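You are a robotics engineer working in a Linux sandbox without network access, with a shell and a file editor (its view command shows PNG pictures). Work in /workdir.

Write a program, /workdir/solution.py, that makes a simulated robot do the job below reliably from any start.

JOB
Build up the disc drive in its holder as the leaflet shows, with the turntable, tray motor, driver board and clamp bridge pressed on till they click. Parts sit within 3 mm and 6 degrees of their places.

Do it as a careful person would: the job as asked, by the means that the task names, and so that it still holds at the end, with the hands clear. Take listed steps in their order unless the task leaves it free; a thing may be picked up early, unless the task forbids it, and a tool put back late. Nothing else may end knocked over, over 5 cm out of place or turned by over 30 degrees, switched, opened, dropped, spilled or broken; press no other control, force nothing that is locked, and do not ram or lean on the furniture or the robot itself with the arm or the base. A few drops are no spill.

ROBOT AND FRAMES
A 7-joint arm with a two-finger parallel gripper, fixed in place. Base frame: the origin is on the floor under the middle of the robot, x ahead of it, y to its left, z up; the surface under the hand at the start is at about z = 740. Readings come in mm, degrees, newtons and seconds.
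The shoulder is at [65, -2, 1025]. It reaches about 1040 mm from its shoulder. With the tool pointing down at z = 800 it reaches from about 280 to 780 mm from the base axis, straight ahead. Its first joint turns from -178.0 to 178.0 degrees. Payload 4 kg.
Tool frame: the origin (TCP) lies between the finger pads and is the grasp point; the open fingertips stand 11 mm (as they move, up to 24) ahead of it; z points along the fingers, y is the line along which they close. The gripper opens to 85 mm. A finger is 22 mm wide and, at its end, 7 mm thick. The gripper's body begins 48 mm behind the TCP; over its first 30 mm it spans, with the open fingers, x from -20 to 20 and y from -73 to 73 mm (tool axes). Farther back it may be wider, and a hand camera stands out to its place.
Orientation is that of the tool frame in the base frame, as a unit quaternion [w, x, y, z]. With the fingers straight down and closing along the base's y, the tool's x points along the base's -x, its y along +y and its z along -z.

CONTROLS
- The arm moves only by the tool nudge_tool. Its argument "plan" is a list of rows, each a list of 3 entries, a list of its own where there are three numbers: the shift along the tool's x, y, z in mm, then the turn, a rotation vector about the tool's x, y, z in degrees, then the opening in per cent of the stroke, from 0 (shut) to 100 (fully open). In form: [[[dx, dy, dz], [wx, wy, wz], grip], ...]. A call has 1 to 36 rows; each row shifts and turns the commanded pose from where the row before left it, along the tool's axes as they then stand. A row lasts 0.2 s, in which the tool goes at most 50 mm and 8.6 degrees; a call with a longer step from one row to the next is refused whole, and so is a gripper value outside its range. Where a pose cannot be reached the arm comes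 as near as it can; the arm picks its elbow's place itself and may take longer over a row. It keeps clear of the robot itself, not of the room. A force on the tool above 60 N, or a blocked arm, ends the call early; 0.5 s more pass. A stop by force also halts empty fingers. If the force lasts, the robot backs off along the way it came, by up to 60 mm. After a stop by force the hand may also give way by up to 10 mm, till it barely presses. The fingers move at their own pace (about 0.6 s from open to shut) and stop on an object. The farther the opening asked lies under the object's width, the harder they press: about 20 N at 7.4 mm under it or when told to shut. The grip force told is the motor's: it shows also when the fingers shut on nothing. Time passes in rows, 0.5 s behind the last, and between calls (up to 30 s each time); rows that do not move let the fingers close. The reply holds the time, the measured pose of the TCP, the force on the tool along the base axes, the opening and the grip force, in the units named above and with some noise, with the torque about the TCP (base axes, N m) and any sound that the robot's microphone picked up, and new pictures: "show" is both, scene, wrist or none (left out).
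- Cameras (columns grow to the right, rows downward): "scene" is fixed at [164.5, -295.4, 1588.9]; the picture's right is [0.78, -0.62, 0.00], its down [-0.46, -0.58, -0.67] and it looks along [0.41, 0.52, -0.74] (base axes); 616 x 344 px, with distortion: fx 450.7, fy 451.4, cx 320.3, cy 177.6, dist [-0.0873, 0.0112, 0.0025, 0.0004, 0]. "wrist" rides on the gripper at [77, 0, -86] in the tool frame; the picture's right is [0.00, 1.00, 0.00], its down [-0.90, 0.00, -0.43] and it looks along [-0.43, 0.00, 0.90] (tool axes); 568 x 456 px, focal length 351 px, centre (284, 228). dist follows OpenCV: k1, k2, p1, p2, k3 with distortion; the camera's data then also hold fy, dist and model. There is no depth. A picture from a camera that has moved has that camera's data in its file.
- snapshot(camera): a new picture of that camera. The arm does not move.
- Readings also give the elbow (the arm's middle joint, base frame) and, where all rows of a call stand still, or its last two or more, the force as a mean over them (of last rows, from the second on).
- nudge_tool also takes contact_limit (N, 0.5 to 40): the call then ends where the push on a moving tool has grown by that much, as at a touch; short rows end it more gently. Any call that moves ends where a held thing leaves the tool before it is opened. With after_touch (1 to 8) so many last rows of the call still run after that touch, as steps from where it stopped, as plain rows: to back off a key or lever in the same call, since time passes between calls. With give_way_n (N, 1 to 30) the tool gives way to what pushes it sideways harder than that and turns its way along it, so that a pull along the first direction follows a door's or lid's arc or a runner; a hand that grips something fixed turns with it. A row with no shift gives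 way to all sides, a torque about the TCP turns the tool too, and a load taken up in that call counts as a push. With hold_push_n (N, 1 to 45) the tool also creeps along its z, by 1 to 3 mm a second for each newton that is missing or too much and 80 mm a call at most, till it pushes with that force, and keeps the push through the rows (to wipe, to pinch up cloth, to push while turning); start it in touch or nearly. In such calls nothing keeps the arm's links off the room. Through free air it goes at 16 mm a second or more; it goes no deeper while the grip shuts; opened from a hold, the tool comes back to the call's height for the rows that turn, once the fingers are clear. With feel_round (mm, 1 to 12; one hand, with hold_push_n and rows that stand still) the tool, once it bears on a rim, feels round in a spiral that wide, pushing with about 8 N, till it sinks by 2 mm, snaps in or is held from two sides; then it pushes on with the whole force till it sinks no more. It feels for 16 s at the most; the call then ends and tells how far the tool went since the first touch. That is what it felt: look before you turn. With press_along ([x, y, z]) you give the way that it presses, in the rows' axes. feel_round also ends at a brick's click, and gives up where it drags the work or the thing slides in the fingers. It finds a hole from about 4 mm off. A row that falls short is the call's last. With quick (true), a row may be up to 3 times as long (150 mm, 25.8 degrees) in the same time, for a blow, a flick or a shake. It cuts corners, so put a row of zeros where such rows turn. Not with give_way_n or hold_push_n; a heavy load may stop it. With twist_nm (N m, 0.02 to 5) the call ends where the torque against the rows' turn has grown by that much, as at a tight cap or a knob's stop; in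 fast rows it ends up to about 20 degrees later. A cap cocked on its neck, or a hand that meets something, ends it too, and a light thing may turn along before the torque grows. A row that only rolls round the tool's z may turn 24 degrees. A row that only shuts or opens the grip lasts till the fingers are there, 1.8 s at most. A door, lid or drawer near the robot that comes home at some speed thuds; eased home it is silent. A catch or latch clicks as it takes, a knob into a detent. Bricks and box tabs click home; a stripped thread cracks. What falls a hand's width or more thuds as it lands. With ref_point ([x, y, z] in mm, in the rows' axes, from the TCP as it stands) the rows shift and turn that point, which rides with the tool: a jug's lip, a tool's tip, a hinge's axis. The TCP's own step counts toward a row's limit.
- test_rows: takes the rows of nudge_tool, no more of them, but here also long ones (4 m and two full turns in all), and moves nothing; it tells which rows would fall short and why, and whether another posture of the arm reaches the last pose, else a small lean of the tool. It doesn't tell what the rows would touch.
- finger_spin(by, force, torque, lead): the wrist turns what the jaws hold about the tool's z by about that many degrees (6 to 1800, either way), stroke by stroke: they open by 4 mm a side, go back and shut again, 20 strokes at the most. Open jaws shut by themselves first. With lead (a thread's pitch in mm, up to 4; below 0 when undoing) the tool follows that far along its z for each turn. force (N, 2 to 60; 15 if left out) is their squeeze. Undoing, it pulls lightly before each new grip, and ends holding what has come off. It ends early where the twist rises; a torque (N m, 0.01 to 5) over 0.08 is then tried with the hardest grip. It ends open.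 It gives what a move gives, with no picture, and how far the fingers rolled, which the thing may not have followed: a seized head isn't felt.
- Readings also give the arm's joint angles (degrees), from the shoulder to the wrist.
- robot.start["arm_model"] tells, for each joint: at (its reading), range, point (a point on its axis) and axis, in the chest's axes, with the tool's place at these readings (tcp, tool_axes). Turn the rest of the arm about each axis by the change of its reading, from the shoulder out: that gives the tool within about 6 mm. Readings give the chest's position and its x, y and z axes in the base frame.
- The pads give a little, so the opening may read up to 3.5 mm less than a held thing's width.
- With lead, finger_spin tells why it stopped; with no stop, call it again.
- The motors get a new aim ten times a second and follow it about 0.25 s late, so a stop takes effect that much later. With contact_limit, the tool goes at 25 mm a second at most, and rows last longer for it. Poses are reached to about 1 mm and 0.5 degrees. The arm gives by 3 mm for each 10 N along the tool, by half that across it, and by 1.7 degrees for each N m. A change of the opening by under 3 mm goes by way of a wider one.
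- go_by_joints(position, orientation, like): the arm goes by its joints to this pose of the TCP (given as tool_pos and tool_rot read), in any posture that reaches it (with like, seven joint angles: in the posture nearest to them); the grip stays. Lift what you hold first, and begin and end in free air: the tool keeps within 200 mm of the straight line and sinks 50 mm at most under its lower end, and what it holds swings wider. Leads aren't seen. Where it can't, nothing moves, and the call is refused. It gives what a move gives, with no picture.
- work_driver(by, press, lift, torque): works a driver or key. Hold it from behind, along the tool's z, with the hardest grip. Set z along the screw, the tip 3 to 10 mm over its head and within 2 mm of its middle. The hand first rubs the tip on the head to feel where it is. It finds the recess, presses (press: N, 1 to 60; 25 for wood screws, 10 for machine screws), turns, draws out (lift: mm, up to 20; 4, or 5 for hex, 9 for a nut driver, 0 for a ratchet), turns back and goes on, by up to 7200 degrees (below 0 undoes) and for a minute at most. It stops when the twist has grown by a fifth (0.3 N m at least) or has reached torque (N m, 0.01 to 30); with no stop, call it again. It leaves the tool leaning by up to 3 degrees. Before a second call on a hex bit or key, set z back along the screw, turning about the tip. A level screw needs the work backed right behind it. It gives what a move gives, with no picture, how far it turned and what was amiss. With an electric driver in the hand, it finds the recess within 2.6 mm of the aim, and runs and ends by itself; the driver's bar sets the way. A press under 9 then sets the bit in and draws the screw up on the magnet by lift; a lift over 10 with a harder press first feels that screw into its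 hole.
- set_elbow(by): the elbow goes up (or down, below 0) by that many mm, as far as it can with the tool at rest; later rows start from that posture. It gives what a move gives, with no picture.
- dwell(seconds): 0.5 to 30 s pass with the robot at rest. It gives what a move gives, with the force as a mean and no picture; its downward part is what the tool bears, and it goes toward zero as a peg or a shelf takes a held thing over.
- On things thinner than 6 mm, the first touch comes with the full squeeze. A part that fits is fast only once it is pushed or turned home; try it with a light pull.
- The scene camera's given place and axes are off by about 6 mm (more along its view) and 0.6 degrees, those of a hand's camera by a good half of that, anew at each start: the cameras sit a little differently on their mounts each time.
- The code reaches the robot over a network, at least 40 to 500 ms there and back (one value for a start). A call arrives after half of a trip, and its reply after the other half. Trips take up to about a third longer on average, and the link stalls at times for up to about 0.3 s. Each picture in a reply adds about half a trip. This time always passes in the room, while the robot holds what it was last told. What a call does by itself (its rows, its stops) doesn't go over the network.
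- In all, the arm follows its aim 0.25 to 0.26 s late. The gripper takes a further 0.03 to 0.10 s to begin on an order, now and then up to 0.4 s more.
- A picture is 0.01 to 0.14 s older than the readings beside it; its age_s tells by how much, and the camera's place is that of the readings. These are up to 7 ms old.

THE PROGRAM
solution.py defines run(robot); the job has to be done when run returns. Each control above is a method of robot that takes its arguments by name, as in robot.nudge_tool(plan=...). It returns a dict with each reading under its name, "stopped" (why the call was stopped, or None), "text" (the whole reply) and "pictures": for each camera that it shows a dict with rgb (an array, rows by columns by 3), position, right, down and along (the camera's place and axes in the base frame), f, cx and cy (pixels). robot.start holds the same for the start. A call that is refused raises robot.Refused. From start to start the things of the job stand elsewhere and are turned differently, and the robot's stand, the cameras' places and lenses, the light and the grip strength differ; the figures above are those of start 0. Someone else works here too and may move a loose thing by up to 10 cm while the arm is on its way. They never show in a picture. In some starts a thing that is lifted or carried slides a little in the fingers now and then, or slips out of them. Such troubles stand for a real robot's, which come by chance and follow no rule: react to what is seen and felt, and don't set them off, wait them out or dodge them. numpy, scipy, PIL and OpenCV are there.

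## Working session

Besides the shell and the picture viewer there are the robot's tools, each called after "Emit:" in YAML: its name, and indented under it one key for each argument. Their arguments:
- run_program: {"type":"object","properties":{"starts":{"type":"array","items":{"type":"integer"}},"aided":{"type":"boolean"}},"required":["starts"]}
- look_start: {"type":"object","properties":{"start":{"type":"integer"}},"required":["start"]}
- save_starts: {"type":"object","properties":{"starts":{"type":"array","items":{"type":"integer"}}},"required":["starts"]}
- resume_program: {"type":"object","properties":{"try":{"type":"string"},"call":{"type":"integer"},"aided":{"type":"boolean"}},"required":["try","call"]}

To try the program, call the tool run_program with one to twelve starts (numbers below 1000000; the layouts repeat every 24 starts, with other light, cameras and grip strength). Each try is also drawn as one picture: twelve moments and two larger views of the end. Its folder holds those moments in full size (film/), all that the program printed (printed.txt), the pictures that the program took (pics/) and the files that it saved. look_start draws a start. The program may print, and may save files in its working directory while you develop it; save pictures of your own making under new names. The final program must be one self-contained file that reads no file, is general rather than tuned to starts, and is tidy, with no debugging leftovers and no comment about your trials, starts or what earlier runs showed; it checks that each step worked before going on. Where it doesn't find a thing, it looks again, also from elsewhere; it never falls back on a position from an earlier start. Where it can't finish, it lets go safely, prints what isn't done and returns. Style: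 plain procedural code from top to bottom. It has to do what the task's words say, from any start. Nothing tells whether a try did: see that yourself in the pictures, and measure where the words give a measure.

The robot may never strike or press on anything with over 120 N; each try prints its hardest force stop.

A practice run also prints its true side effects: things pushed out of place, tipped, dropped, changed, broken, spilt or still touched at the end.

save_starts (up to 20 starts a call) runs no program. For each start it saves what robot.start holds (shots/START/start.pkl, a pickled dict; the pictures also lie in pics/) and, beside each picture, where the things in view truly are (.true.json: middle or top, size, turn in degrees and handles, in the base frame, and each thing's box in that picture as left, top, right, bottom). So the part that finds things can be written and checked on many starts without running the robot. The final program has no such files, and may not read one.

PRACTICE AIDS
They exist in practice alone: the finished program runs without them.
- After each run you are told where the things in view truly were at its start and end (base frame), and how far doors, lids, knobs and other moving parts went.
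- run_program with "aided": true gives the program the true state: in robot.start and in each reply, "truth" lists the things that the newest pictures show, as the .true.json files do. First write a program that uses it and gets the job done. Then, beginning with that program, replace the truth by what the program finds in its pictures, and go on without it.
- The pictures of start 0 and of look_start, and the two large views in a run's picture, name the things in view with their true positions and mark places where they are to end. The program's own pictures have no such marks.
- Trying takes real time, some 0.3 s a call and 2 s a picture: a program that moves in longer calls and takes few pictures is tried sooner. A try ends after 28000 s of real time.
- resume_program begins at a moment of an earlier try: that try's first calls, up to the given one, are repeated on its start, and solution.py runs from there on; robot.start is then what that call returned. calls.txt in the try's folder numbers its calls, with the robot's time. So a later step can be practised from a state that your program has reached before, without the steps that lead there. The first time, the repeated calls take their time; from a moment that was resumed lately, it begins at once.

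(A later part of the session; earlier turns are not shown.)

```bash
cd /workdir; cat src/3_fit* src/4_find*
```

```text
# ---------------------------------------------------------------- fitting models to pictures

state = Record()


def camera_pose(view):
    return shifted(view.given, -state.offset) @ state.mount


def pixels(view, points):
    """Where points given in the camera's frame appear."""
    return view.centre + view.focal * points[..., :2] / np.maximum(points[..., 2:], 1)


def project(view, points):
    return pixels(view, apply(inv(camera_pose(view)), points))


def rays(view, uv):
    """Directions in the base frame of the rays through pixels."""
    flat = (np.asarray(uv, float) - view.centre) / view.focal
    return np.concatenate([flat, np.ones_like(flat[..., :1])], -1) @ camera_pose(view)[:3, :3].T


def on_level(view, uv, z):
    """The points at height z that pixels show."""
    eye, d = camera_pose(view)[:3, 3], rays(view, uv)
    return eye + d * (z - eye[2]) / np.minimum(d[..., 2:], -0.05)


def sample(image, uv, border=cv2.BORDER_REPLICATE):
    uv = uv.astype(np.float32)
    return cv2.remap(image, uv[..., 0], uv[..., 1], cv2.INTER_LINEAR, borderMode=border)


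def is_clear(view, uv):
    """Which pixels lie inside the picture and are not covered by the hand."""
    height, width = view.clear.shape
    ij = np.clip(np.round(uv), 0, [width - 1, height - 1]).astype(int)
    return view.clear[ij[..., 1], ij[..., 0]] > 0


def without(mask, view, part, margin):
    """A copy of a mask with a part's outline, and `margin` pixels round it, taken out."""
    hull = cv2.convexHull(np.round(project(view, apply(part.T, part.kind.model.points)).clip(-9999, 9999)).astype(np.int32))
    return cv2.polylines(cv2.fillConvexPoly(mask.copy(), hull, 0), [hull], True, 0, 2 * margin)


def blank_out(view, thing):
    """Takes a thing out of all that is read from a view."""
    view.clear = without(view.clear, view, thing, 4)
    view.edges, view.maps = view.edges * view.clear, {}


def edge_field(image):
    """For each pixel a complex number: how clear its edge is (0 to 1), at twice the angle of its normal."""
    slope = (cv2.Sobel(image, -1, 1, 0) + 1j * cv2.Sobel(image, -1, 0, 1)) / 8
    field = (slope ** 2).sum(2) / (image.mean(2) + 10)
    return field / (abs(field) + 0.5)


def make_view(picture, gap, holding=False):
    """A picture of the hand camera, with a mask of what the fingers leave in sight."""
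    u, _, vt = np.linalg.svd(np.array([picture['right'], picture['down'], picture['along']]).T)
    view = Record(given=pose(picture['position'], u @ vt), focal=picture['f'], shades=None, maps={},
                  centre=np.array([picture['cx'], picture['cy']]) - 0.5,
                  image=cv2.GaussianBlur(picture['rgb'].astype(np.float32), (0, 0), 0.6))
    view.clear = np.pad(np.ones(np.subtract(view.image.shape[:2], 6), np.uint8), 3)
    to_camera = inv(CAMERA_IN_TOOL @ state.mount)
    for s in finger_shapes(gap + 1.0 * holding):
        corners = s.low + np.array(list(np.ndindex(2, 2, 2))) * (s.high - s.low)
        if holding and s.high[2] > fingertip(gap) - 1:
            corners[:, 0] = s.high[0]
        hull = cv2.convexHull(np.round(pixels(view, apply(to_camera, corners))).astype(np.int32))
        cv2.fillConvexPoly(view.clear, hull, 0)
        cv2.polylines(view.clear, [hull], True, 0, 1 if holding else state.hand_margin)
    view.edges = (edge_field(view.image) * view.clear).astype(np.complex64)
    return view


def visible_edges(model, T, view, covers=()):
    """The edge points that a view shows: in the camera's frame, as pixels, and their normals in the picture."""
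    camera = camera_pose(view)
    M = inv(camera) @ T
    eye = inv(M)[:3, 3]
    points, tangents = outline(model, eye)
    seen = apply(M, points)
    uv = pixels(view, seen)
    along = pixels(view, seen + 0.1 * tangents @ M[:3, :3].T) - uv
    i = np.flatnonzero(is_clear(view, uv) & (seen[:, 2] > 20) & (norm(along, axis=1) * seen[:, 2] > 0.03 * view.focal))
    i = i[~blocked(model, points[i], eye)]
    for thing in covers:
        if may_hide(thing, apply(T, points[::7]), camera[:3, 3]):
            back = inv(thing.T)
            i = i[~blocked(thing.kind.model, apply(back @ T, points[i]), apply(back, camera[:3, 3]), 0.4)]
    along = unit(along[i])
    return seen[i], uv[i], np.c_[-along[:, 1], along[:, 0]]


def find_edges(view, uv, normals, reach):
    """Looks along each normal for a strong, near edge: its distance in pixels and its weight (0 to 1)."""
    s = np.arange(-np.ceil(reach) - 1, np.ceil(reach) + 1.01, 0.5)
    line = uv[:, None] + s[:, None] * normals[:, None]
    across = np.c_[normals[:, 1], -normals[:, 0]][:, None]
    profile = sum(sample(view.image, line + k * across) for k in (-1, 0, 1)) / 3
    slope = norm(profile[:, 2:] - profile[:, :-2], axis=2)
    contrast = slope / np.sqrt(profile[:, 1:-1].mean(2) + 10)
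    weight = contrast ** 2 / (contrast ** 2 + 0.36)
    peak = (slope[:, 1:-1] >= slope[:, :-2]) & (slope[:, 1:-1] > slope[:, 2:])
    merit = peak * (weight * np.sqrt(np.minimum(contrast, 4)))[:, 1:-1] * np.exp(-(s[2:-2] / reach) ** 2)
    row, j = np.arange(len(uv)), merit.argmax(1)
    a, b, c = slope[row, j], slope[row, j + 1], slope[row, j + 2]
    found = peak[row, j]
    distance = s[j + 2] + 0.25 * (a - c) / np.minimum(a - 2 * b + c, -1e-6)
    return np.where(found, distance, reach), found * weight[row, j + 1]


def shifted_sums(image, uv, weights, reach):
    """Weighted sums of an image's pixels, for every common shift of up to `reach` pixels."""
    windows = np.lib.stride_tricks.sliding_window_view(image, (2 * reach + 1,) * 2)
    u, v = np.round(uv).astype(int).T - reach
    inside = (u >= 0) & (v >= 0) & (u < windows.shape[1]) & (v < windows.shape[0])
    return np.tensordot(weights[inside].astype(image.dtype), windows[v[inside], u[inside]], 1).real


def shift_scores(view, uv, normals, reach, most=150):
    """How well edge points meet the picture's edges, on average, for every common shift."""
    some = slice(None, None, 1 + len(uv) // most)
    wanted = (normals[some, 0] - 1j * normals[some, 1]) ** 2
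    return shifted_sums(view.edges, uv[some], wanted / (len(wanted) + 5), reach)


def common_shift(view, uv, normals, reach):
    """The shift and zoom that bring edge points best onto the picture's edges, as distances along the normals."""
    spread, zooms = uv - uv.mean(0), np.linspace(-0.05, 0.05, 11)
    scores = np.array([shift_scores(view, uv + z * spread, normals, reach, 400) for z in zooms])
    k, v, u = np.unravel_index(scores.argmax(), scores.shape)
    return (normals * (zooms[k] * spread + [u - reach, v - reach])).sum(1)


def fit(model, T, views, reaches, slack=(20, 20, 20, 40, 40, 40), axes=None, covers=(), calibrate=False):
    """Moves a model until its edges lie on those in the views; gives the new pose.

    reaches: how many pixels to search in each round. slack: how far the pose may be off, as shifts along
    and turns about the axes of the pose `axes`. With calibrate, the camera's mount is fitted as well.
    """
    axes = pose(apply(T, model.middle)) if axes is None else axes
    stiffness = np.r_[1 / np.square(slack), [0.05] * 3 + [100] * 3 if calibrate else [1e12] * 6]
    moved = np.zeros(12)
    degree = np.pi / 180
    for reach in reaches:
        A, b = np.diag(stiffness), -stiffness * moved
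        for view in views:
            seen, uv, normals = visible_edges(model, T, view, covers)
            if len(seen) < 6:
                continue
            if reach > 8:
                distance, weight = common_shift(view, uv, normals, reach), np.full(len(uv), 0.1)
            else:
                distance, weight = find_edges(view, uv, normals, reach)
                weight = weight / (1 + (distance / max(reach / 2.5, 0.6)) ** 2) ** 2
            pull = view.focal / seen[:, 2:] * np.c_[normals, -(normals * seen[:, :2]).sum(1) / seen[:, 2]]
            M = inv(axes) @ camera_pose(view)
            turned = pull @ M[:3, :3].T
            J = np.c_[turned, degree * np.cross(apply(M, seen), turned), -pull, -degree * np.cross(seen, pull)]
            A += J.T @ (J * weight[:, None])
            b += J.T @ (weight * distance)
        change = np.linalg.solve(A, b)
        moved += change
        T = axes @ pose(change[:3], rot(*change[3:6])) @ inv(axes) @ T
        if calibrate:
            state.mount = state.mount @ pose(change[6:9], rot(*change[9:]))
    return T


def edge_support(model, T, view, covers=()):
    """The share of the model's edges that a view confirms, and how many edge points it shows."""
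    _, uv, normals = visible_edges(model, T, view, covers)
    if len(uv) < 6:
        return 0.0, 0
    distance, weight = find_edges(view, uv, normals, 1.5)
    return float(np.mean(weight * np.exp(-0.5 * (distance / 0.8) ** 2))), len(uv)


def shapes_at(model, T, view, uv, covers=()):
    """The pixels that nothing else covers, and the model's shape that each of them shows (-1 for none)."""
    uv = uv[is_clear(view, uv)]
    eye, directions = camera_pose(view)[:3, 3], rays(view, uv)
    depth = cast(model, apply(inv(T), eye), directions @ T[:3, :3])
    nearest, shown = depth.min(1), np.full(len(uv), True)
    for thing in covers:
        if may_hide(thing, apply(T, model.points[::7]), eye):
            other = cast(thing.kind.model, apply(inv(thing.T), eye), directions @ thing.T[:3, :3], 0.4).min(1)
            shown &= (nearest <= other) | (nearest == np.inf)
    return uv[shown], np.where(nearest < np.inf, depth.argmin(1), -1)[shown]


# ---------------------------------------------------------------- finding things

# Ranges of warmth, greenness and lightness: logarithms, measured against the table's colour.
COLOURS = {'table': ((-0.07, 0.08), (-0.03, 0.03), (-0.9, 0.35)),
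           'black': ((0.24, 0.40), (-0.08, -0.01), (-4.0, -0.25)),
           'grey': ((0.31, 0.35), (-0.04, -0.01), (-0.3, 0.45)),
           'metal': ((0.24, 0.33), (-0.07, -0.035), (-0.2, 1.2)),
           'white': ((0.38, 0.44), (-0.06, -0.01), (0.1, 1.2)),
           'olive': ((0.46, 0.58), (-0.02, 0.05), (-0.8, 1.2)),
           'orange': ((1.0, 3.5), (-0.15, 0.14), (-1.3, 0.6)),
           'yellow': ((0.8, 1.6), (0.13, 0.4), (-1.0, 0.8)),
           'green': ((0.2, 0.5), (0.15, 0.9), (-1.8, 0.2)),
           'blue': ((-1.6, -0.3), (-0.08, 0.1), (-1.3, 0.6)),
           'glint': ((0.08, 0.38), (-0.07, 0.0), (-0.8, 1.2))}
COLOUR_SLACK = (0.03, 0.02, 0.15)
TABLE_LOW, TABLE_HIGH = np.array([270.0, -360.0]), np.array([980.0, 660.0])
CONVINCING = 0.65
PAST_ROD_ENDS = np.array([np.arange(-14, -3), np.arange(64, 75)])[..., None] * UP
TILT_RINGS = ((0, 1), (25, 6), (50, 8), (90, 12), (135, 8), (180, 1))


def shades(rgb):
    red, green, blue = np.moveaxis(np.log(rgb + 2), -1, 0)
    return np.stack([red - blue, green - (red + blue) / 2, (red + green + blue) / 3], -1)


def table_shade(views):
    """The table's colour: the commonest one among the cooler half of all pixels."""
    values = np.vstack([shades(view.image[view.clear > 0][::20]) for view in views])
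    values = values[values[:, 0] < np.median(values[:, 0])]
    counts, bounds = np.histogram(values[:, 0], np.arange(-1, 1, 0.02))
    return np.median(values[abs(values[:, 0] - bounds[counts.argmax()] - 0.01) < 0.04], 0)


def colour_map(view, colour):
    """How well each pixel has this colour, from 0 to 1.

    A glint must also stand out from what is round it; glare may hide any of the light colours.
    """
    if view.shades is None:
        view.shades = (shades(view.image) - state.table_shade).astype(np.float32)
        table = (abs(view.shades[..., 0]) < 0.06) & (view.shades[..., 2] > -0.8)
        if table.mean() > 0.03:
            view.shades[..., 2] -= np.median(view.shades[table, 2])
    if colour not in view.maps:
        low, high = np.float32(COLOURS[colour]).T
        excess = (view.shades - np.clip(view.shades, low, high)) / np.float32(COLOUR_SLACK)
        match = np.exp(-np.square(excess).sum(2))
        if colour == 'glint':
            round_about = shades(cv2.medianBlur(view.image.astype(np.uint8), 19).astype(np.float32))
            warmer, _, lighter = np.moveaxis(shades(view.image) - round_about, -1, 0)
            grain = cv2.GaussianBlur(abs(lighter - cv2.GaussianBlur(lighter, (0, 0), 1.5)), (0, 0), 1.2)
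            match *= np.clip(4 * abs(warmer) + 4 * np.maximum(lighter, 0) + 12 * grain - 0.2, 0, 1)
        elif colour in ('metal', 'olive', 'white'):
            match[view.image.max(2) > 243] = 0.6
        view.maps[colour] = (match * view.clear).astype(np.float32)
    return view.maps[colour]


def make_grid(low, high, cell):
    xy = np.stack(np.meshgrid(np.arange(low[0], high[0], cell), np.arange(low[1], high[1], cell)), -1)
    return Record(low=xy[0, 0], cell=cell, xy=xy)


def onto_grid(view, image, grid, z):
    """What a picture shows on a level grid at height z."""
    M = inv(camera_pose(view))[:3] @ [[grid.cell, 0, grid.low[0]], [0, grid.cell, grid.low[1]], [0, 0, z], [0, 0, 1]]
    K = np.array([[view.focal, 0, view.centre[0]], [0, view.focal, view.centre[1]], [0, 0, 1]])
    return cv2.warpPerspective(image, K @ M, grid.xy.shape[1::-1], flags=cv2.INTER_LINEAR | cv2.WARP_INVERSE_MAP)


def colour_on_grid(views, colour, grid, z):
    """The mean of the views' colour maps on a level grid."""
    seen = sum(onto_grid(view, np.float32(view.clear), grid, z) for view in views)
    return sum(onto_grid(view, colour_map(view, colour), grid, z) for view in views) / (seen + 0.2)


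def from_above(model, T, grid):
    """The height of a model over each cell of a grid (-inf where it is not), and the shape on top there."""
    heights, shapes = np.full(grid.xy.shape[:2], -np.inf), np.full(grid.xy.shape[:2], -1)
    corners = apply(T, model.corners)[:, :2]
    near = ((grid.xy >= corners.min(0)) & (grid.xy <= corners.max(0))).all(2)
    depth = cast(model, apply(inv(T), np.c_[grid.xy[near], np.full(near.sum(), 2000)]), -T[2, :3])
    heights[near], shapes[near] = 2000 - depth.min(1), depth.argmin(1)
    return heights, np.where(heights > -np.inf, shapes, -1)


def on_grid(grid, values, points):
    """The values of the cells under points."""
    i, j = (((points[..., k] - grid.low[k]) / grid.cell + 0.5).astype(int) for k in (0, 1))
    return values.reshape(-1, *values.shape[2:]).take(j * values.shape[1] + i, 0, mode='clip')


def bare_ground():
    """A height map of the empty table. `tall` is to hold what the travelling hand must keep away from."""
    ground = make_grid(TABLE_LOW - 100, TABLE_HIGH + 150, 1.0)
    ground.heights = ground.tall = np.full(ground.xy.shape[:2], state.table_z)
    return ground


def add_to_ground(thing):
    """Enters a thing that stays where it is into the height map."""
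    ground = state.ground
    ground.heights = np.maximum(ground.heights, from_above(thing.kind.model, thing.T, ground)[0])
    ground.least, ground.most = cv2.erode(ground.heights, np.ones((4, 4))), cv2.dilate(ground.heights, np.ones((4, 4)))


def resting(thing, T, shifts=np.zeros((1, 3))):
    """How plausible it is, from 0 to 1, that a loose thing lies so: not in the ground, nor far over it."""
< truncated lines 307-314 >
...eturn np.exp(-(sunk / 2.5) ** 2) * (0.6 + 0.4 * np.exp(-(afloat / 2) ** 2))


def templates(thing, cell):
    """Weights for the colours of a resting thing seen from above; and the heights of its mark and its middle."""
    model = thing.model
    T = pose(-thing.lying @ model.middle, thing.lying)
    corners = apply(T, model.corners)
    border = int(np.ceil(max(4, corners[:, :2].min() / -12) / cell))
    half = cell * (np.ceil(norm(corners[:, :2], axis=1).max() / cell) + border + 7 * (thing is ROD))
    grid = make_grid((-half, -half), (half + cell / 2,) * 2, cell)
    heights, shapes = from_above(model, T, grid)
    colours = np.array(model.colours + [None])[shapes]
    weights = {c: (colours == c) / np.sqrt((colours == c).sum()) for c in set(colours.flat) - {None}}
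    weights[thing.colour] *= 2
    total = sum(w.sum() for w in weights.values())
    ring = (cv2.dilate(np.uint8(shapes >= 0), np.ones((2 * border + 1,) * 2)) > 0) & (shapes < 0)
    ring = ring / ring.sum()
    if thing is ROD:
        past_ends = (abs(grid.xy[..., 0]) < 2) & (abs(grid.xy[..., 1]) > 33)
        ring += 0.7 * past_ends / past_ends.sum()
    weights[thing.colour] -= weights[thing.colour].sum() * ring
    mark = np.median(heights[colours == thing.colour])
    return {c: np.float32(w / total) for c, w in weights.items()}, mark - corners[:, 2].min(), -corners[:, 2].min()


def candidates(thing, views, low, high, levels, count):
    """The likeliest places of a thing by its colours, as poses of its middle."""
    grid = make_grid(low, high, 1.4 if thing is ROD else max(thing.step, 2.0))
    weights, mark, middle = templates(thing, grid.cell)
    size = len(weights[thing.colour])
    turn = 360 if len(thing.turns) == 1 else 180 if len(thing.turns) == 2 or thing is ROD else 1
    best, where = np.zeros(grid.xy.shape[:2], np.float32), np.zeros(grid.xy.shape[:2] + (2,))
    for level in levels:
        maps = {c: colour_on_grid(views, c, grid, state.table_z + level + mark) for c in weights}
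        for yaw in np.arange(0, turn, 6 if thing is ROD else 10):
            M = cv2.getRotationMatrix2D((size // 2, size // 2), -yaw, 1)
            score = sum(cv2.filter2D(maps[c], -1, cv2.warpAffine(w, M, (size, size)), borderType=cv2.BORDER_CONSTANT)
                        for c, w in weights.items())
            where[score > best] = level, yaw
            best = np.maximum(best, score)
    best[on_grid(state.ground, state.ground.tall, grid.xy) > state.table_z + 25] = 0
    found = []
    while len(found) < count and best.max() > 0.04:
        at = np.unravel_index(best.argmax(), best.shape)
        found.append(pose((*grid.xy[at], state.table_z + where[at][0] + middle), rot(z=where[at][1])))
        best[norm(grid.xy - grid.xy[at], axis=2) < np.clip(0.3 * size * grid.cell, 12, 20 if thing.holds else 60)] = 0
    return found


def attitudes(thing, T):
    """Ways a part may lie, as turns (base axes) from the level pose T."""
    if thing is ROD:
        return [rot(z=yaw) @ rot(*tilt * np.cross(UP, T[:3, 2])) for yaw in (-3, 0, 3) for tilt in (0, -11, 11)]
    rings = TILT_RINGS[:4] if thing.reversible else TILT_RINGS if thing.turns is ROUND else ((0, 1), (13, 6))
    tilts = [rot(*rot(z=360 * k / n) @ [tilt, 0, 0]) for tilt, n in rings for k in range(n)]
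    return [R @ rot(z=yaw) for R in tilts for yaw in ((0, 180) if len(thing.turns) == 1 else (0,))]


def showing(views, point, count=4):
    """The nearest views that show a point."""
    views = [view for view in views if is_clear(view, project(view, point))]
    return sorted(views, key=lambda view: norm(view.given[:3, 3] - point))[:count]


def colour_samples(thing, T, view, covers=()):
    """Pixels by the colour that they should have; under None, those round the thing."""
    corners = project(view, apply(T, thing.model.corners))
    middle, size, turn = cv2.minAreaRect(np.float32(np.clip(corners, -200, 800)))
    spread = np.mgrid[-0.5:0.5:26j, -0.5:0.5:26j].reshape(2, -1).T * np.add(size, 8)
    uv, shapes = shapes_at(thing.model, T, view, middle + spread @ rot(z=turn)[:2, :2].T, covers)
    colours = np.array([c or 'any' for c in thing.model.colours] + [None])[shapes]
    return {c: uv[colours == c] for c in set(colours) - {'any'}}


def rod_likeness(T, view):
    """How much a view shows a thin, sparkling bar here, with the same ground on both sides and free ends."""
    middle = apply(T, ROD.model.middle)
    side = unit(np.cross(T[:3, 2], camera_pose(view)[:3, 3] - middle))
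    along, across = np.meshgrid(np.arange(-44, 45.0), np.arange(-6, 6.1, 0.75))
    uv = project(view, middle + along[..., None] * T[:3, 2] + across[..., None] * side)
    strip = shades(sample(view.image, uv)) * [10, 10, 5]
    clear = is_clear(view, uv).all(0)
    on_rod = clear & (abs(along[0]) < 28)
    if on_rod.sum() < 20:
        return 0.0
    uneven = norm(strip[1] - strip[-2], axis=1)
    apart = np.minimum(norm(strip - strip[1], axis=2), norm(strip - strip[-2], axis=2))
    ridge = np.clip(apart[6:11].max(0), 0, 1) / (1 + uneven ** 2)
    goes_on = np.clip(np.maximum(apart.max(0), uneven) - 0.3, 0, 1) * clear
    ends = sorted(np.median(goes_on[sign * along[0] > 33]) for sign in SIDES)
    sparkle = np.median(abs(np.diff(strip[6:11, on_rod, 2], 2)).max(0))
    darker = np.median((strip[[1, -2], :, 2].min(0) - strip[6:11, :, 2].min(0))[on_rod])
    return (np.mean(ridge[on_rod]) * (1 - 0.7 * ends[0]) * (1 - 0.3 * ends[1])
            * np.clip(sparkle / 0.25, 0.3, 1) * np.clip(2 - darker, 0, 1))


def gleam(T, views):
    """How much more it glints on a rod in this pose than beside it and past its ends."""
    total = 0.0
    for view in views:
        side = unit(np.cross(T[:3, 2], camera_pose(view)[:3, 3] - T[:3, 3]))
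        along, across = np.meshgrid(np.arange(-7.5, 68), [-4, -3, -1.2, 0, 1.2, 3, 4])
        uv = project(view, T[:3, 3] + along[..., None] * T[:3, 2] + across[..., None] * side)
        glint = sample(colour_map(view, 'glint'), uv)
        ridge = (glint[2:5].mean(0) - glint[[0, 1, 5, 6]].mean(0)) * is_clear(view, uv[3])
        total += ridge[8:-8].sum() - ridge[:8].sum() - ridge[-8:].sum()
    return total / 60 / max(len(views), 1)


def fit_rod(T, views, freedom):
    """Moves a rod to where it gleams most; freedom: rows of a shift and a turn (base axes) that it may make."""
    best = gleam(T, views)
    for size in (4, 2, 2, 1, 1, 0.5, 0.5, 0.25):
        for change in size * np.vstack([freedom, np.negative(freedom)]):
            other = shifted(turned(ROD, T, rot(*change[3:])), change[:3])
            if gleam(other, views) > best:
                T, best = other, gleam(other, views)
    return T


def colour_match(thing, T, view, covers):
    """How well the pixels on a thing have its colours, and those round it have not."""
    match = {c: sample(colour_map(view, c or thing.colour), uv[None]).mean()
             for c, uv in colour_samples(thing, T, view, covers).items()}
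    spill = match.pop(None, 0)
    return np.sqrt(match[thing.colour] * np.mean(list(match.values()))) * (1 - spill) if thing.colour in match else 0.0


def agreement(thing, T, views, covers=()):
    """How well a thing in this pose explains the views' edges and colours, from 0 to 1."""
    scores, counts = [0], [10]
    for view in views:
        support, count = edge_support(thing.model, T, view, covers)
        if count and thing is ROD:
            scores.append(rod_likeness(T, view) * np.sqrt(max(gleam(T, [view]), 0)))
        elif count:
            scores.append(support * colour_match(thing, T, view, covers))
        counts += [count] * bool(count)
    return float(np.average(scores, weights=counts))


def best_shift(thing, T, views, radius, covers=(), loose=False):
    """Shifts a pose by up to `radius` (along x, y, z) to where edges and colours agree most; gives score and pose."""
    shifts = np.mgrid[-1:1:15j, -1:1:15j, -1:1:9j].reshape(3, -1).T * radius
    middle = apply(T, thing.model.middle)
    total = 0.1 - 1e-4 * np.square(shifts).sum(1)
    for view in views:
        offsets = np.round(project(view, middle + shifts) - project(view, middle)).astype(int)
        reach = min(abs(offsets).max(), 40)
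        scores = shift_scores(view, *visible_edges(thing.model, T, view, covers)[1:], reach)
        groups = [(c or thing.colour, uv[::1 + len(uv) // 120], 0.4 if c == thing.colour else 0.15 if c else -0.4)
                  for c, uv in colour_samples(thing, T, view, covers).items()]
        if thing is ROD:
            groups.append(('glint', project(view, apply(T, PAST_ROD_ENDS)).reshape(-1, 2), -0.3))
        for colour, uv, weight in groups:
            scores += shifted_sums(colour_map(view, colour), uv, np.full(len(uv), weight / len(uv)), reach)
        total += scores[tuple(np.clip(offsets, -reach, reach).T[::-1] + reach)]
    if loose:
        total *= resting(thing, T, shifts)
    return total.max(), shifted(T, shifts[total.argmax()])


def middle_of(part):
    return apply(part.T, part.kind.model.middle)


def turned(thing, T, R):
    """A pose turned by R (base axes) about the thing's middle."""
    middle = apply(T, thing.model.middle)
    return pose(middle, R) @ shifted(T, -middle)


def levelled(thing, T):
    """The pose without tilt, on the ground that lies under the thing's middle."""
    axis = T[:3, 2] if thing is ROD else T[:3, :3] @ thing.lying[2]
    T = turned(thing, T, rot(*turn_onto(axis, axis * [1, 1, 0] if thing is ROD else UP)))
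    floor = on_grid(state.ground, state.ground.least, apply(T, thing.model.middle))
    return shifted(T, UP * (floor - apply(T, thing.model.points)[:, 2].min()))


def not_sunk(thing, T):
    """The pose raised as far as the thing would reach into the ground."""
    points = apply(T, thing.model.points)
    return shifted(T, UP * np.clip((on_grid(state.ground, state.ground.least, points) - points[:, 2]).max(), 0, 1.5))


def fit_loose(thing, T, views, level=False):
    """A loose part fitted to the edges, free to tilt or kept level."""
    if thing is ROD:
        along, side = T[:3, 2], unit(np.cross(UP, T[:3, 2]))
        freedom = [(*side, 0, 0, 0), (0, 0, 0, 0, 0, 2), (*along, 0, 0, 0), (0, 0, 1, 0, 0, 0), (0, 0, 0, *2 * side)]
        T = fit_rod(T, views, freedom[:3] if level else freedom)
    else:
        slack = (3, 3, 0.01, 0.01, 0.01, 15) if level else (3, 3, 3, 15, 15, 15)
        T = fit(thing.model, T, views, (8, 6, 4, 3, 2, 2, 1.5)[0 if thing.step >= 2 else 2:], slack, covers=state.covers)
    score = agreement(thing, T, views, state.covers) * resting(thing, T)[0]
    return Record(kind=thing, T=T, score=score * (1.2 if level else 1))


def best_of(thing, guesses, views, radius, count):
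    """Fits the most promising guesses at a loose part, and the best one once more as lying level."""
    ranked = sorted((best_shift(thing, T, views, (radius,) * 3, state.covers, True) for T in guesses), key=lambda r: -r[0])
    best = max((fit_loose(thing, T, views) for _, T in ranked[:count]), key=lambda part: part.score)
    T = best_shift(thing, levelled(thing, best.T), views, (4, 4, 0), state.covers)[1]
    return max(best, fit_loose(thing, T, views, level=True), key=lambda part: part.score)


def polish(part, views):
    """Tries other attitudes, and then poses round the best one, until none explains the views better."""
    thing = part.kind
    angle = 150 / norm(np.ptp(thing.model.corners, axis=0)) + 4
    level = levelled(thing, part.T)
    guesses = [turned(thing, level, R) for R in attitudes(thing, level)]
    for first in (True, False, False, False):
        other = best_of(thing, guesses, views, 7 if first else 4, 8)
        if other.score > part.score + 0.005:
            part = other
        elif not first:
            break
        guesses = [turned(thing, part.T, rot(*a * axis)) for a in (angle, -angle) for axis in np.eye(3)]
    return part


def find_parts(thing, views, low, high, levels, count, taken):
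    """Possible parts of one kind within a rectangle and away from the points taken, the best first."""
    found = []
    for place in candidates(thing, views, low, high, levels, count):
        T = place @ pose(R=thing.lying) @ pose(-thing.model.middle)
        near = showing(views, place[:3, 3])
        turns = attitudes(thing, T)
        for tried in ([R for R in turns if R[2, 2] > 0.999], turns):
            part = best_of(thing, [turned(thing, T, R) for R in tried], near, 7, 3)
            if all(norm(middle_of(part) - point) > 8 for point in taken):
                if part.score > CONVINCING:
                    return [part]
                taken = [*taken, middle_of(part)] if tried is turns else taken
                found += [part] * (tried is turns)
    return sorted(found, key=lambda part: -part.score)


def right_way_round(thing, T, views):
    """A pose or its half turn, whichever has more of its edges in the views."""
    def support(T):
        shares, counts = np.transpose([edge_support(thing.model, T, view) for view in views])
        return shares @ counts / (counts.sum() + 1)
    return max(T, T @ pose(R=rot(z=180)), key=support)


def find_fixture(thing, views, low, high, others=()):
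    """The best fit of something large that stands level on the table, apart from the others."""
    found = [Record(kind=thing, T=np.eye(4), score=0.0)]
    places = candidates(thing, views, low, high, (0,), 8)
    slack = (30, 30, 0.01, 0.001, 0.001, 10)
    for place in [T for T in places if all(norm(T[:2, 3] - other.T[:2, 3]) > 120 for other in others)][:2]:
        for turn in (0, 180):
            T = place @ pose(R=rot(z=turn)) @ pose(-thing.model.middle)
            near = sorted(views, key=lambda view: -is_clear(view, project(view, apply(T, thing.model.points))).sum())
            T = fit(thing.model, T, near[:4], (24, 14, 7, 7, 5, 4, 3), slack)
            T = fit(thing.model, right_way_round(thing, T, near[:8]), near[:4], (3, 2), slack)
            found.append(Record(kind=thing, T=T, score=agreement(thing, T, near[:4])))
    return max(found, key=lambda fixture: fixture.score)


def find_leaflet(views, low, high):
    """The leaflet leans back from its foot: the long near side of the largest white patch."""
    grid = make_grid(low, high, 2.0)
    white = np.uint8(colour_on_grid(views, 'white', grid, state.table_z) > 0.35)
    white = cv2.morphologyEx(white, cv2.MORPH_OPEN, np.ones((3, 3)))
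    patches = cv2.findContours(white, cv2.RETR_EXTERNAL, cv2.CHAIN_APPROX_SIMPLE)[0]
    if not patches or cv2.contourArea(max(patches, key=cv2.contourArea)) < 1500:
        return []
    hull = cv2.convexHull(max(patches, key=cv2.contourArea))
    corners = grid.low + grid.cell * cv2.approxPolyDP(hull, 3, True)[:, 0]
    a, b = max(zip(corners, np.roll(corners, -1, 0)), key=lambda side: side[0][1] - side[1][1])
    return [Record(kind=LEAFLET, T=pose((*(a + b) / 2, state.table_z), rot(z=heading(b - a)) @ LEAFLET.lying))]
```

```bash
cd /workdir; sed -n 100,122p src/4_find.py; cat src/5_motion.py src/6_grip.py
```

```text
def add_to_ground(thing):
    """Enters a thing that stays where it is into the height map."""
    ground = state.ground
    ground.heights = np.maximum(ground.heights, from_above(thing.kind.model, thing.T, ground)[0])
    ground.least, ground.most = cv2.erode(ground.heights, np.ones((4, 4))), cv2.dilate(ground.heights, np.ones((4, 4)))


def resting(thing, T, shifts=np.zeros((1, 3))):
    """How plausible it is, from 0 to 1, that a loose thing lies so: not in the ground, nor far over it."""
    model = thing.model
    points = apply(T, np.vstack([model.points[::1 + len(model.points) // 60], model.flanks[::3, :3]]))
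    points[len(points) - len(model.flanks[::3]):, 2] -= model.flanks[::3, 3] * np.hypot(*T[:2, 2])
    points = points + shifts[:, None]
    sunk = (on_grid(state.ground, state.ground.least, points) - points[..., 2]).max(1)
    afloat = (points[..., 2] - on_grid(state.ground, state.ground.most, points)).min(1)
    sunk, afloat = np.maximum([sunk, afloat], 1) - 1
    return np.exp(-(sunk / 2.5) ** 2) * (0.6 + 0.4 * np.exp(-(afloat / 2) ** 2))


def templates(thing, cell):
    """Weights for the colours of a resting thing seen from above; and the heights of its mark and its middle."""
    model = thing.model
# ---------------------------------------------------------------- moving the arm

SHOULDER = np.array([65.0, 0.0, 1025.0])
UPPER_ARM, FOREARM, HAND, REACH = 421.0, 314.0, 310.0, 723.0
ROW_SHIFT, ROW_TURN, ROWS_PER_CALL = 48.0, 8.3, 36
TRAVEL_HEIGHT, CARRY_CLEARANCE = 115.0, 62.0


class Mishap(Exception):
    """Something did not go as planned; the step can be tried again."""


class Trouble(Exception):
    """A step cannot be done."""


def tool_turn(psi, pitch=0.0, roll=0.0):
    """The tool pointing down with its camera side at heading psi; pitch lifts the camera side."""
    return rot(z=psi) @ rot(y=-pitch) @ rot(x=roll) @ DOWNWARD


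def split_turn(T):
    """A tool pose's heading, and its lean from straight down as a rotation vector."""
    lean = turn_onto(-UP, T[:3, 2])
    return heading(rot(*-lean) @ T[:3, 0]), lean


def wrist_of(T):
    return T[:3, 3] - HAND * T[:3, 2] - SHOULDER


def last_joint(T):
    """About the angle of the last joint at a tool pose."""
    return wrap(split_turn(T)[0] - heading(wrist_of(T)))


def reachable(T):
    """Whether the arm reaches a tool pose with its elbow up and room to spare in its joints."""
    wrist = wrist_of(T)
    far = norm(wrist)
    if not 275 < far < REACH + 1 or np.hypot(*wrist[:2]) < 130 or abs(last_joint(T)) > 150:
        return False
    ahead = (far ** 2 + UPPER_ARM ** 2 - FOREARM ** 2) / (2 * far)
    elbow = unit(wrist) * ahead + unit(UP - wrist * wrist[2] / far ** 2) * np.sqrt(UPPER_ARM ** 2 - ahead ** 2)
    return angle_between(wrist - elbow, T[:3, 2]) < 108


def note(reading):
    w, x, y, z = reading['tool_rot']
    state.reading = reading
    state.sounds += re.findall('snap|pop', ' '.join(re.findall('^heard.*', reading['text'], re.M)))
    state.tool = pose(reading['tool_pos'], Rotation.from_quat([x, y, z, w]).as_matrix())


def poses_between(start, goal, shift):
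    """Row by row from one pose to another, the way round that keeps the last joint within its range."""
    (psi, lean), (_, goal_lean) = split_turn(start), split_turn(goal)
    turn = last_joint(goal) - last_joint(start) + wrap(heading(wrist_of(goal)) - heading(wrist_of(start)))
    way = goal[:3, 3] - start[:3, 3]
    n = int(np.ceil(max(1, norm(way) / shift, 1.1 * np.hypot(turn, norm(goal_lean - lean)) / ROW_TURN)))
    return [pose(start[:3, 3] + t * way, rot(*lean + t * (goal_lean - lean)) @ tool_turn(psi + t * turn))
            for t in np.arange(1, n + 1) / n]


def move(*goals, gap=None, shift=ROW_SHIFT, rest=0, picture=False, **options):
    """Takes the tool through poses in straight lines. Gives False if a touch or the arm's reach ends it early."""
    state.gap = state.gap if gap is None else float(np.clip(gap, 0, STROKE))
    poses = [state.tool]
    for goal in goals:
        if goal is goals[-1] or not is_near(poses[-1], goal, 0.1, 0.1):
            poses += poses_between(poses[-1], goal, shift)
    poses += [poses[-1]] * rest
    steps = [inv(a) @ b for a, b in zip(poses, poses[1:])]
    rows = [[s[:3, 3].tolist(), rotvec(s[:3, :3]).tolist(), 100 * state.gap / STROKE] for s in steps]
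    for first in range(0, len(rows), ROWS_PER_CALL):
        if picture and first + ROWS_PER_CALL >= len(rows):
            options['show'] = 'wrist'
        note(state.robot.nudge_tool(plan=rows[first:first + ROWS_PER_CALL], **options))
        if state.reading['stopped'] or 'out of reach' in state.reading['text']:
            return False
    return True


def raise_elbow():
    """Turning the tool swings the elbow aside; this sets it upright again."""
    if abs(state.reading['joint angles'][2]) > 20:
        note(state.robot.set_elbow(by=200))


def at_travel_height(T, height=TRAVEL_HEIGHT):
    """The pose over T at which the hand clears all things, drawn in as far as the arm's reach needs."""
    T = shifted(T, UP * max(state.table_z + height - T[2, 3], 0))
    wrist = wrist_of(T)
    return shifted(T, -unit(wrist * [1, 1, 0]) * max(norm(wrist[:2]) - np.sqrt(REACH ** 2 - wrist[2] ** 2), 0))


def drawn_in(T, radius):
    """A pose brought to within a radius of the robot's axis."""
    return shifted(T, T[:3, 3] * [1, 1, 0] * min(radius / norm(T[:2, 3]) - 1, 0))


def grazes(T):
    """How many points of the open hand come close to the leaflet or a wall."""
    points = apply(T, hand_points(STROKE, STROKE))
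    return np.sum(points[:, 2] < on_grid(state.ground, state.ground.tall, points))


def route_to(goal, height):
    """The way across at the travelling height; it keeps nearer to the robot where something tall is in the way."""
    start, end = at_travel_height(state.tool, height), at_travel_height(goal, height)
    routes = [[start, drawn_in(start, radius), drawn_in(end, radius), end] for radius in (2000, 720, 640, 560)]
    return min(routes, key=lambda route: sum(grazes(T) for a, b in zip(route, route[1:])
                                             for T in poses_between(a, b, ROW_SHIFT)[:-1]))


def travel(goal, height=TRAVEL_HEIGHT, **options):
    """Up to the travelling height, across, and down to a pose."""
    for _ in range(3):
        arrived = move(*route_to(goal, height), goal, **options)
        if arrived or state.reading['stopped']:
            break
        raise_elbow()
    if not arrived:
        raise Mishap('a move ended early (%s)' % (state.reading['stopped'] or 'out of reach'))


def move_by_joints(goal):
    """Goes to a pose high over the table in the upright posture, whatever the posture before."""
    x, y, z, w = Rotation.from_matrix(goal[:3, :3]).as_quat()
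    try:
        note(state.robot.go_by_joints(position=goal[:3, 3].tolist(), orientation=[w, x, y, z],
                                      like=[heading(wrist_of(goal)), 10, 0, 100, 0, 50, last_joint(goal)]))
    except state.robot.Refused:
        travel(goal)


def settle(goal):
    """Corrects the pose until the reading is close to it."""
    for share in (0.9, 0.6, 0.5):
        if not is_near(state.tool, goal, 0.45, 0.5):
            error = inv(state.tool) @ goal
            move(state.tool @ pose(share * error[:3, 3], rot(*share * rotvec(error[:3, :3]))), rest=1)


def press(force, seconds, **options):
    """Presses straight down with a force."""
    move(rest=round(5 * seconds), hold_push_n=force, press_along=(-state.tool[2, :3]).tolist(), **options)


def take_view(holding=False):
    """The hand camera's picture from the last move. Its given place is set against the tool's reading."""
    picture = state.reading['pictures']['wrist']
    state.offsets.append(picture['position'] - apply(state.tool, CAMERA_IN_TOOL[:3, 3]))
    state.offset = np.mean(state.offsets, 0)
    return make_view(picture, state.reading['finger_gap'], holding)


def view_from(T):
    travel(T, gap=STROKE, rest=1, picture=True)
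    return take_view()


def camera_at(target, height, psi, pitch, aside=(0, 0)):
    """The tool pose that has the camera `height` over a point and looking at it, but moved aside."""
    camera = pose(R=tool_turn(psi, pitch) @ CAMERA_IN_TOOL[:3, :3])
    sight = camera[:3, :3] @ [0, -0.2, 1]
    camera[:3, 3] = target + sight * height / sight[2] + rot(z=psi)[:, :2] @ aside
    return camera @ inv(CAMERA_IN_TOOL)


def camera_over(target, height, aside=(0, 0)):
    """Likewise, from as straight above as the arm and the room allow; None if they do not."""
    poses = [camera_at(target, height, heading(target - SHOULDER), pitch, aside)
             for pitch in (25, 15, 33, 5, 41, -5, -15, 49)]
    return next((T for T in poses if reachable(T) and not grazes(T)), None)


# ---------------------------------------------------------------- choosing a grip

MARGIN_COSTS = {0: 12.0, 1: 2.0, 2: 0.6, 3: 0.25, 6: 0.1}
PITCHES = (0, 8, -8, 16, -16, 25, -25, 35, -35, 45, -45, 55, -55, 65, -65, 75, -75, 90, -90, 105, -105, 125, -125, 145, -145)
ROLLS = (0, 5, -5, 9, -9, 13, -13, 17, -17)
RELEASE_SPARE = 2.5


def widened(heights):
    """A height map with everything on it grown sideways by each of the margins."""
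    return np.stack([cv2.dilate(np.float32(heights), cv2.getStructuringElement(cv2.MORPH_ELLIPSE, (2 * m + 1,) * 2))
                     for m in MARGIN_COSTS], -1)


def crowding(obstacles, points):
    """The cost of having points near or inside the obstacles."""
    inside = np.clip((on_grid(state.ground, obstacles, points) - points[:, 2:]) / 2, 0, 1)
    return np.sqrt(inside.sum(0)) @ list(MARGIN_COSTS.values())


def unknown_heights(part, views):
    """The height map, with all that the views show round a part and that is neither table nor board."""
    ground, middle = state.ground, apply(part.T, part.kind.model.middle)
    first = np.maximum(np.round(middle[:2] - 140 - ground.low).astype(int), 0)
    window = np.s_[first[1]:first[1] + 280, first[0]:first[0] + 280]
    grid = Record(low=ground.xy[window][0, 0], cell=ground.cell, xy=ground.xy[window])
    floors = np.full(grid.xy.shape[:2], 'table')
    for fixture in state.boards:
        floors[from_above(fixture.kind.model, fixture.T, grid)[0] > 0] = fixture.kind.colour
    taken = np.zeros(floors.shape, bool)
    for floor, z in (('table', 3), ('grey', 11), ('black', 11)):
        strange, seen = np.ones(floors.shape), np.zeros(floors.shape)
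        for view in views:
            clear = onto_grid(view, np.float32(without(view.clear, view, part, 3)), grid, state.table_z + z) > 0.99
            match = onto_grid(view, colour_map(view, floor), grid, state.table_z + z)
            strange, seen = np.where(clear, np.minimum(strange, 1 - match), strange), seen + clear
        level = ground.most[window] < state.table_z + z
        taken |= (floors == floor) & level & (strange > 0.7) & (seen > 0)
    taken = cv2.morphologyEx(np.uint8(taken), cv2.MORPH_OPEN, np.ones((2, 2)))
    wide = cv2.morphologyEx(cv2.morphologyEx(taken, cv2.MORPH_CLOSE, np.ones((3, 3))), cv2.MORPH_OPEN, np.ones((45, 45)))
    heights = ground.heights.copy()
    heights[window] = np.maximum(heights[window] + 20.0 * taken, (state.table_z + 60.0) * wide)
    return heights


def both_ways(thing, T):
    """Poses that look the same as T, but for a turn about the thing's z."""
    if thing.turns is ROUND:
        level = unit(np.cross(UP, T[:3, 2])) if angle_between(T[:3, 2], UP) > 1 else T[:3, 1]
        T = T @ pose(R=rot(z=heading(level @ T[:3, :3]) - 90))
    return [T, T @ pose(2 * thing.model.middle, rot(y=180))][:2 if thing.reversible else 1]


def tool_on(hold, depth, pitch, roll, angle):
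    """The tool's pose in the frame of the thing that it grips. Pitched pads grip with their lower corners."""
    R = tool_turn(angle, hold.pitch + pitch, roll)
    aside = np.clip(-0.2 * wrap(2 * pitch), -6, 6)
    depth -= (PAD_WIDTH / 2 - abs(aside)) * abs(np.sin(np.radians(2 * pitch))) / 2
    return pose(hold.at - R @ [aside, 0, fingertip(hold.width) - depth], R)


@lru_cache(None)
def meets_own_part(name, number, depth, pitch, roll, angle):
    """Whether the pads would strike other places of the thing that they are to grip."""
    thing = next(s.kind for s in STEPS if s.kind.name == name)
    hold = thing.holds[number]
    G = tool_on(hold, depth, pitch, roll, angle)
    points = apply(G, pad_points(hold.width + 12, hold.width + 5) + [0, 0, 0.3])
    points = np.vstack([points, apply(G, [(x, y, fingertip(hold.width)) for x in (-11, 0, 11)
                                          for y in (-hold.width / 2 - 3, hold.width / 2 + 3)])])
    return (cast(thing.model, points, -G[:3, 2]) < np.inf).any()


def stance_cost(T, obstacles, width, spare, limit):
    """The cost of having the tool here with `spare` between each pad and the thing; inf from the limit on."""
    lean = np.degrees(np.arccos(np.clip(-T[2, 2], -1, 1)))
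    cost = 0.01 * lean + 6 * abs(T[2, 1]) + 0.002 * abs(wrap(heading(T[:3, 0]) - heading(T[:3, 3])))
    if lean < 60 and cost < limit and norm(wrist_of(T)) < REACH:
        cost += crowding(obstacles, apply(T, hand_points(width + 2 * spare, width)))
        if cost < limit and all(map(reachable, (T, shifted(T, UP * 35), at_travel_height(T)))):
            return cost
    return np.inf


def ends_at_seat(thing, hold, tools, seat, obstacles, limit):
    """For each way to have the tool on a thing: the cost of seating it, and its pose there."""
    ends = sorted(((stance_cost(T @ G, obstacles, hold.width, RELEASE_SPARE, limit), angle, T)
                   for T in both_ways(thing, seat) for angle, G in tools.items()), key=lambda end: end[0])
    best = {}
    for angle, G in tools.items():
        cost, other, T = next(end for end in ends if (end[1] - angle) % 360 in thing.turns)
        best[angle] = cost, T @ tools[other] @ inv(G)
    return best


def tilt_of(thing, T):
    """How far a thing is tilted from the way it should rest."""
    tilt = angle_between(T[:3, 2], UP)
    return abs(90 - tilt) if thing is ROD else min(tilt, 180 - tilt) if thing.reversible else tilt


def end_aside(thing, width, G, obstacles):
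    """The cost of setting a gripped thing down on the free spot, as level as can be, and its pose there."""
    best, hand = (np.inf, None), hand_points(width + 2 * RELEASE_SPARE, width)
    for pitch, turn in product(PITCHES[:13], (0, 80, -80)):
        tool = pose(R=tool_turn(heading(state.free_spot - SHOULDER) + turn, pitch))
        T = tool @ inv(G)
        cost = 0.25 * tilt_of(thing, T) + 0.01 * abs(pitch) + 0.005 * abs(turn)
        if cost < best[0]:
            bottom = apply(T, thing.model.points)[:, 2].min()
            drop = max(bottom + 0.5 - apply(tool, hand)[:, 2].min(), 0)
            T = shifted(T, state.free_spot - [*apply(T, thing.model.middle)[:2], bottom - drop])
            cost += 0.5 * drop + crowding(obstacles, apply(T @ G, hand))
            if cost < best[0] and reachable(T @ G) and reachable(at_travel_height(T @ G)):
                best = cost, T
    return best


def plan_grip(thing, place, obstacles, seat=None, limit=np.inf):
    """The cheapest way to grip a thing and bring it to a seat, or else to the free spot; None from the limit on."""
    best, fixed, starts = None, widened(state.ground.heights), both_ways(thing, place)
    rolls = ROLLS[:1 if thing.turns is ROUND else None if seat is None else 5 if thing is DRIVER_BOARD else 3]
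    choices = [(2.5 * number + 0.5 * rank + (0.01 if seat is None else 0.09) * abs(pitch) + 0.6 * abs(roll),
                number, depth, pitch, roll) for number, hold in enumerate(thing.holds)
               for (rank, depth), pitch, roll in product(enumerate(hold.depths), PITCHES, rolls)]
    for own, number, *manner in sorted(choices):
        if own >= limit:
            break
        hold = thing.holds[number]
        tools = {angle: tool_on(hold, *manner, angle) for angle in hold.angles
                 if not meets_own_part(thing.name, number, *manner, 0 if thing.turns is ROUND else angle)}
        if not any((T @ G)[2, 2] < -0.5 and norm(wrist_of(T @ G)) < REACH for T in starts for G in tools.values()):
            continue
        if seat is not None:
            ends = ends_at_seat(thing, hold, tools, seat, fixed, limit - own)
        elif thing.turns is ROUND:
            cost, T = end_aside(thing, hold.width, tools[0], fixed)
            ends = {angle: (cost, T if T is None else T @ pose(R=rot(z=-angle))) for angle in tools}
        else:
            ends = {angle: end_aside(thing, hold.width, G, fixed) for angle, G in tools.items()}
        for (angle, G), T, (spare, extra) in product(tools.items(), starts, ((6, 0), (3, 0.8))):
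            cost = own + extra + ends[angle][0] + 4 * sum(is_near(T @ G, failed, 8, 25) for failed in state.failed_grips)
            cost += stance_cost(T @ G, obstacles, hold.width, spare, limit - cost) if cost < limit else 0
            if cost < limit:
                limit = cost
                best = Record(cost=cost, kind=thing, width=hold.width, spare=spare, roll=manner[2], start=T @ G, flat=hold.pitch != 0,
                              in_hand=inv(G), at=apply(inv(G), hold.at), end=ends[angle][1], to_seat=seat is not None)
    return best


def choose_grip(thing, part, seat):
    """A part goes straight to its seat if it can be gripped well for that; else it is first set down level."""
    obstacles = widened(unknown_heights(part, part.views))
    direct = plan_grip(thing, part.T, obstacles, seat)
    if direct and thing is DRIVER_BOARD:
        return direct
    awkward = thing.step < 2 and thing is not ROD and tilt_of(thing, part.T) > 9
    direct_cost = direct.cost + 8 * awkward if direct else np.inf
    if direct_cost < 7:
        return direct
    level = levelled(thing, pose(state.free_spot, rot(z=heading(state.free_spot - SHOULDER)) @ thing.lying))
    later = plan_grip(thing, level, widened(state.ground.heights), seat)
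    return plan_grip(thing, part.T, obstacles, limit=direct_cost - 3 - (later.cost if later else 0)) or direct
```

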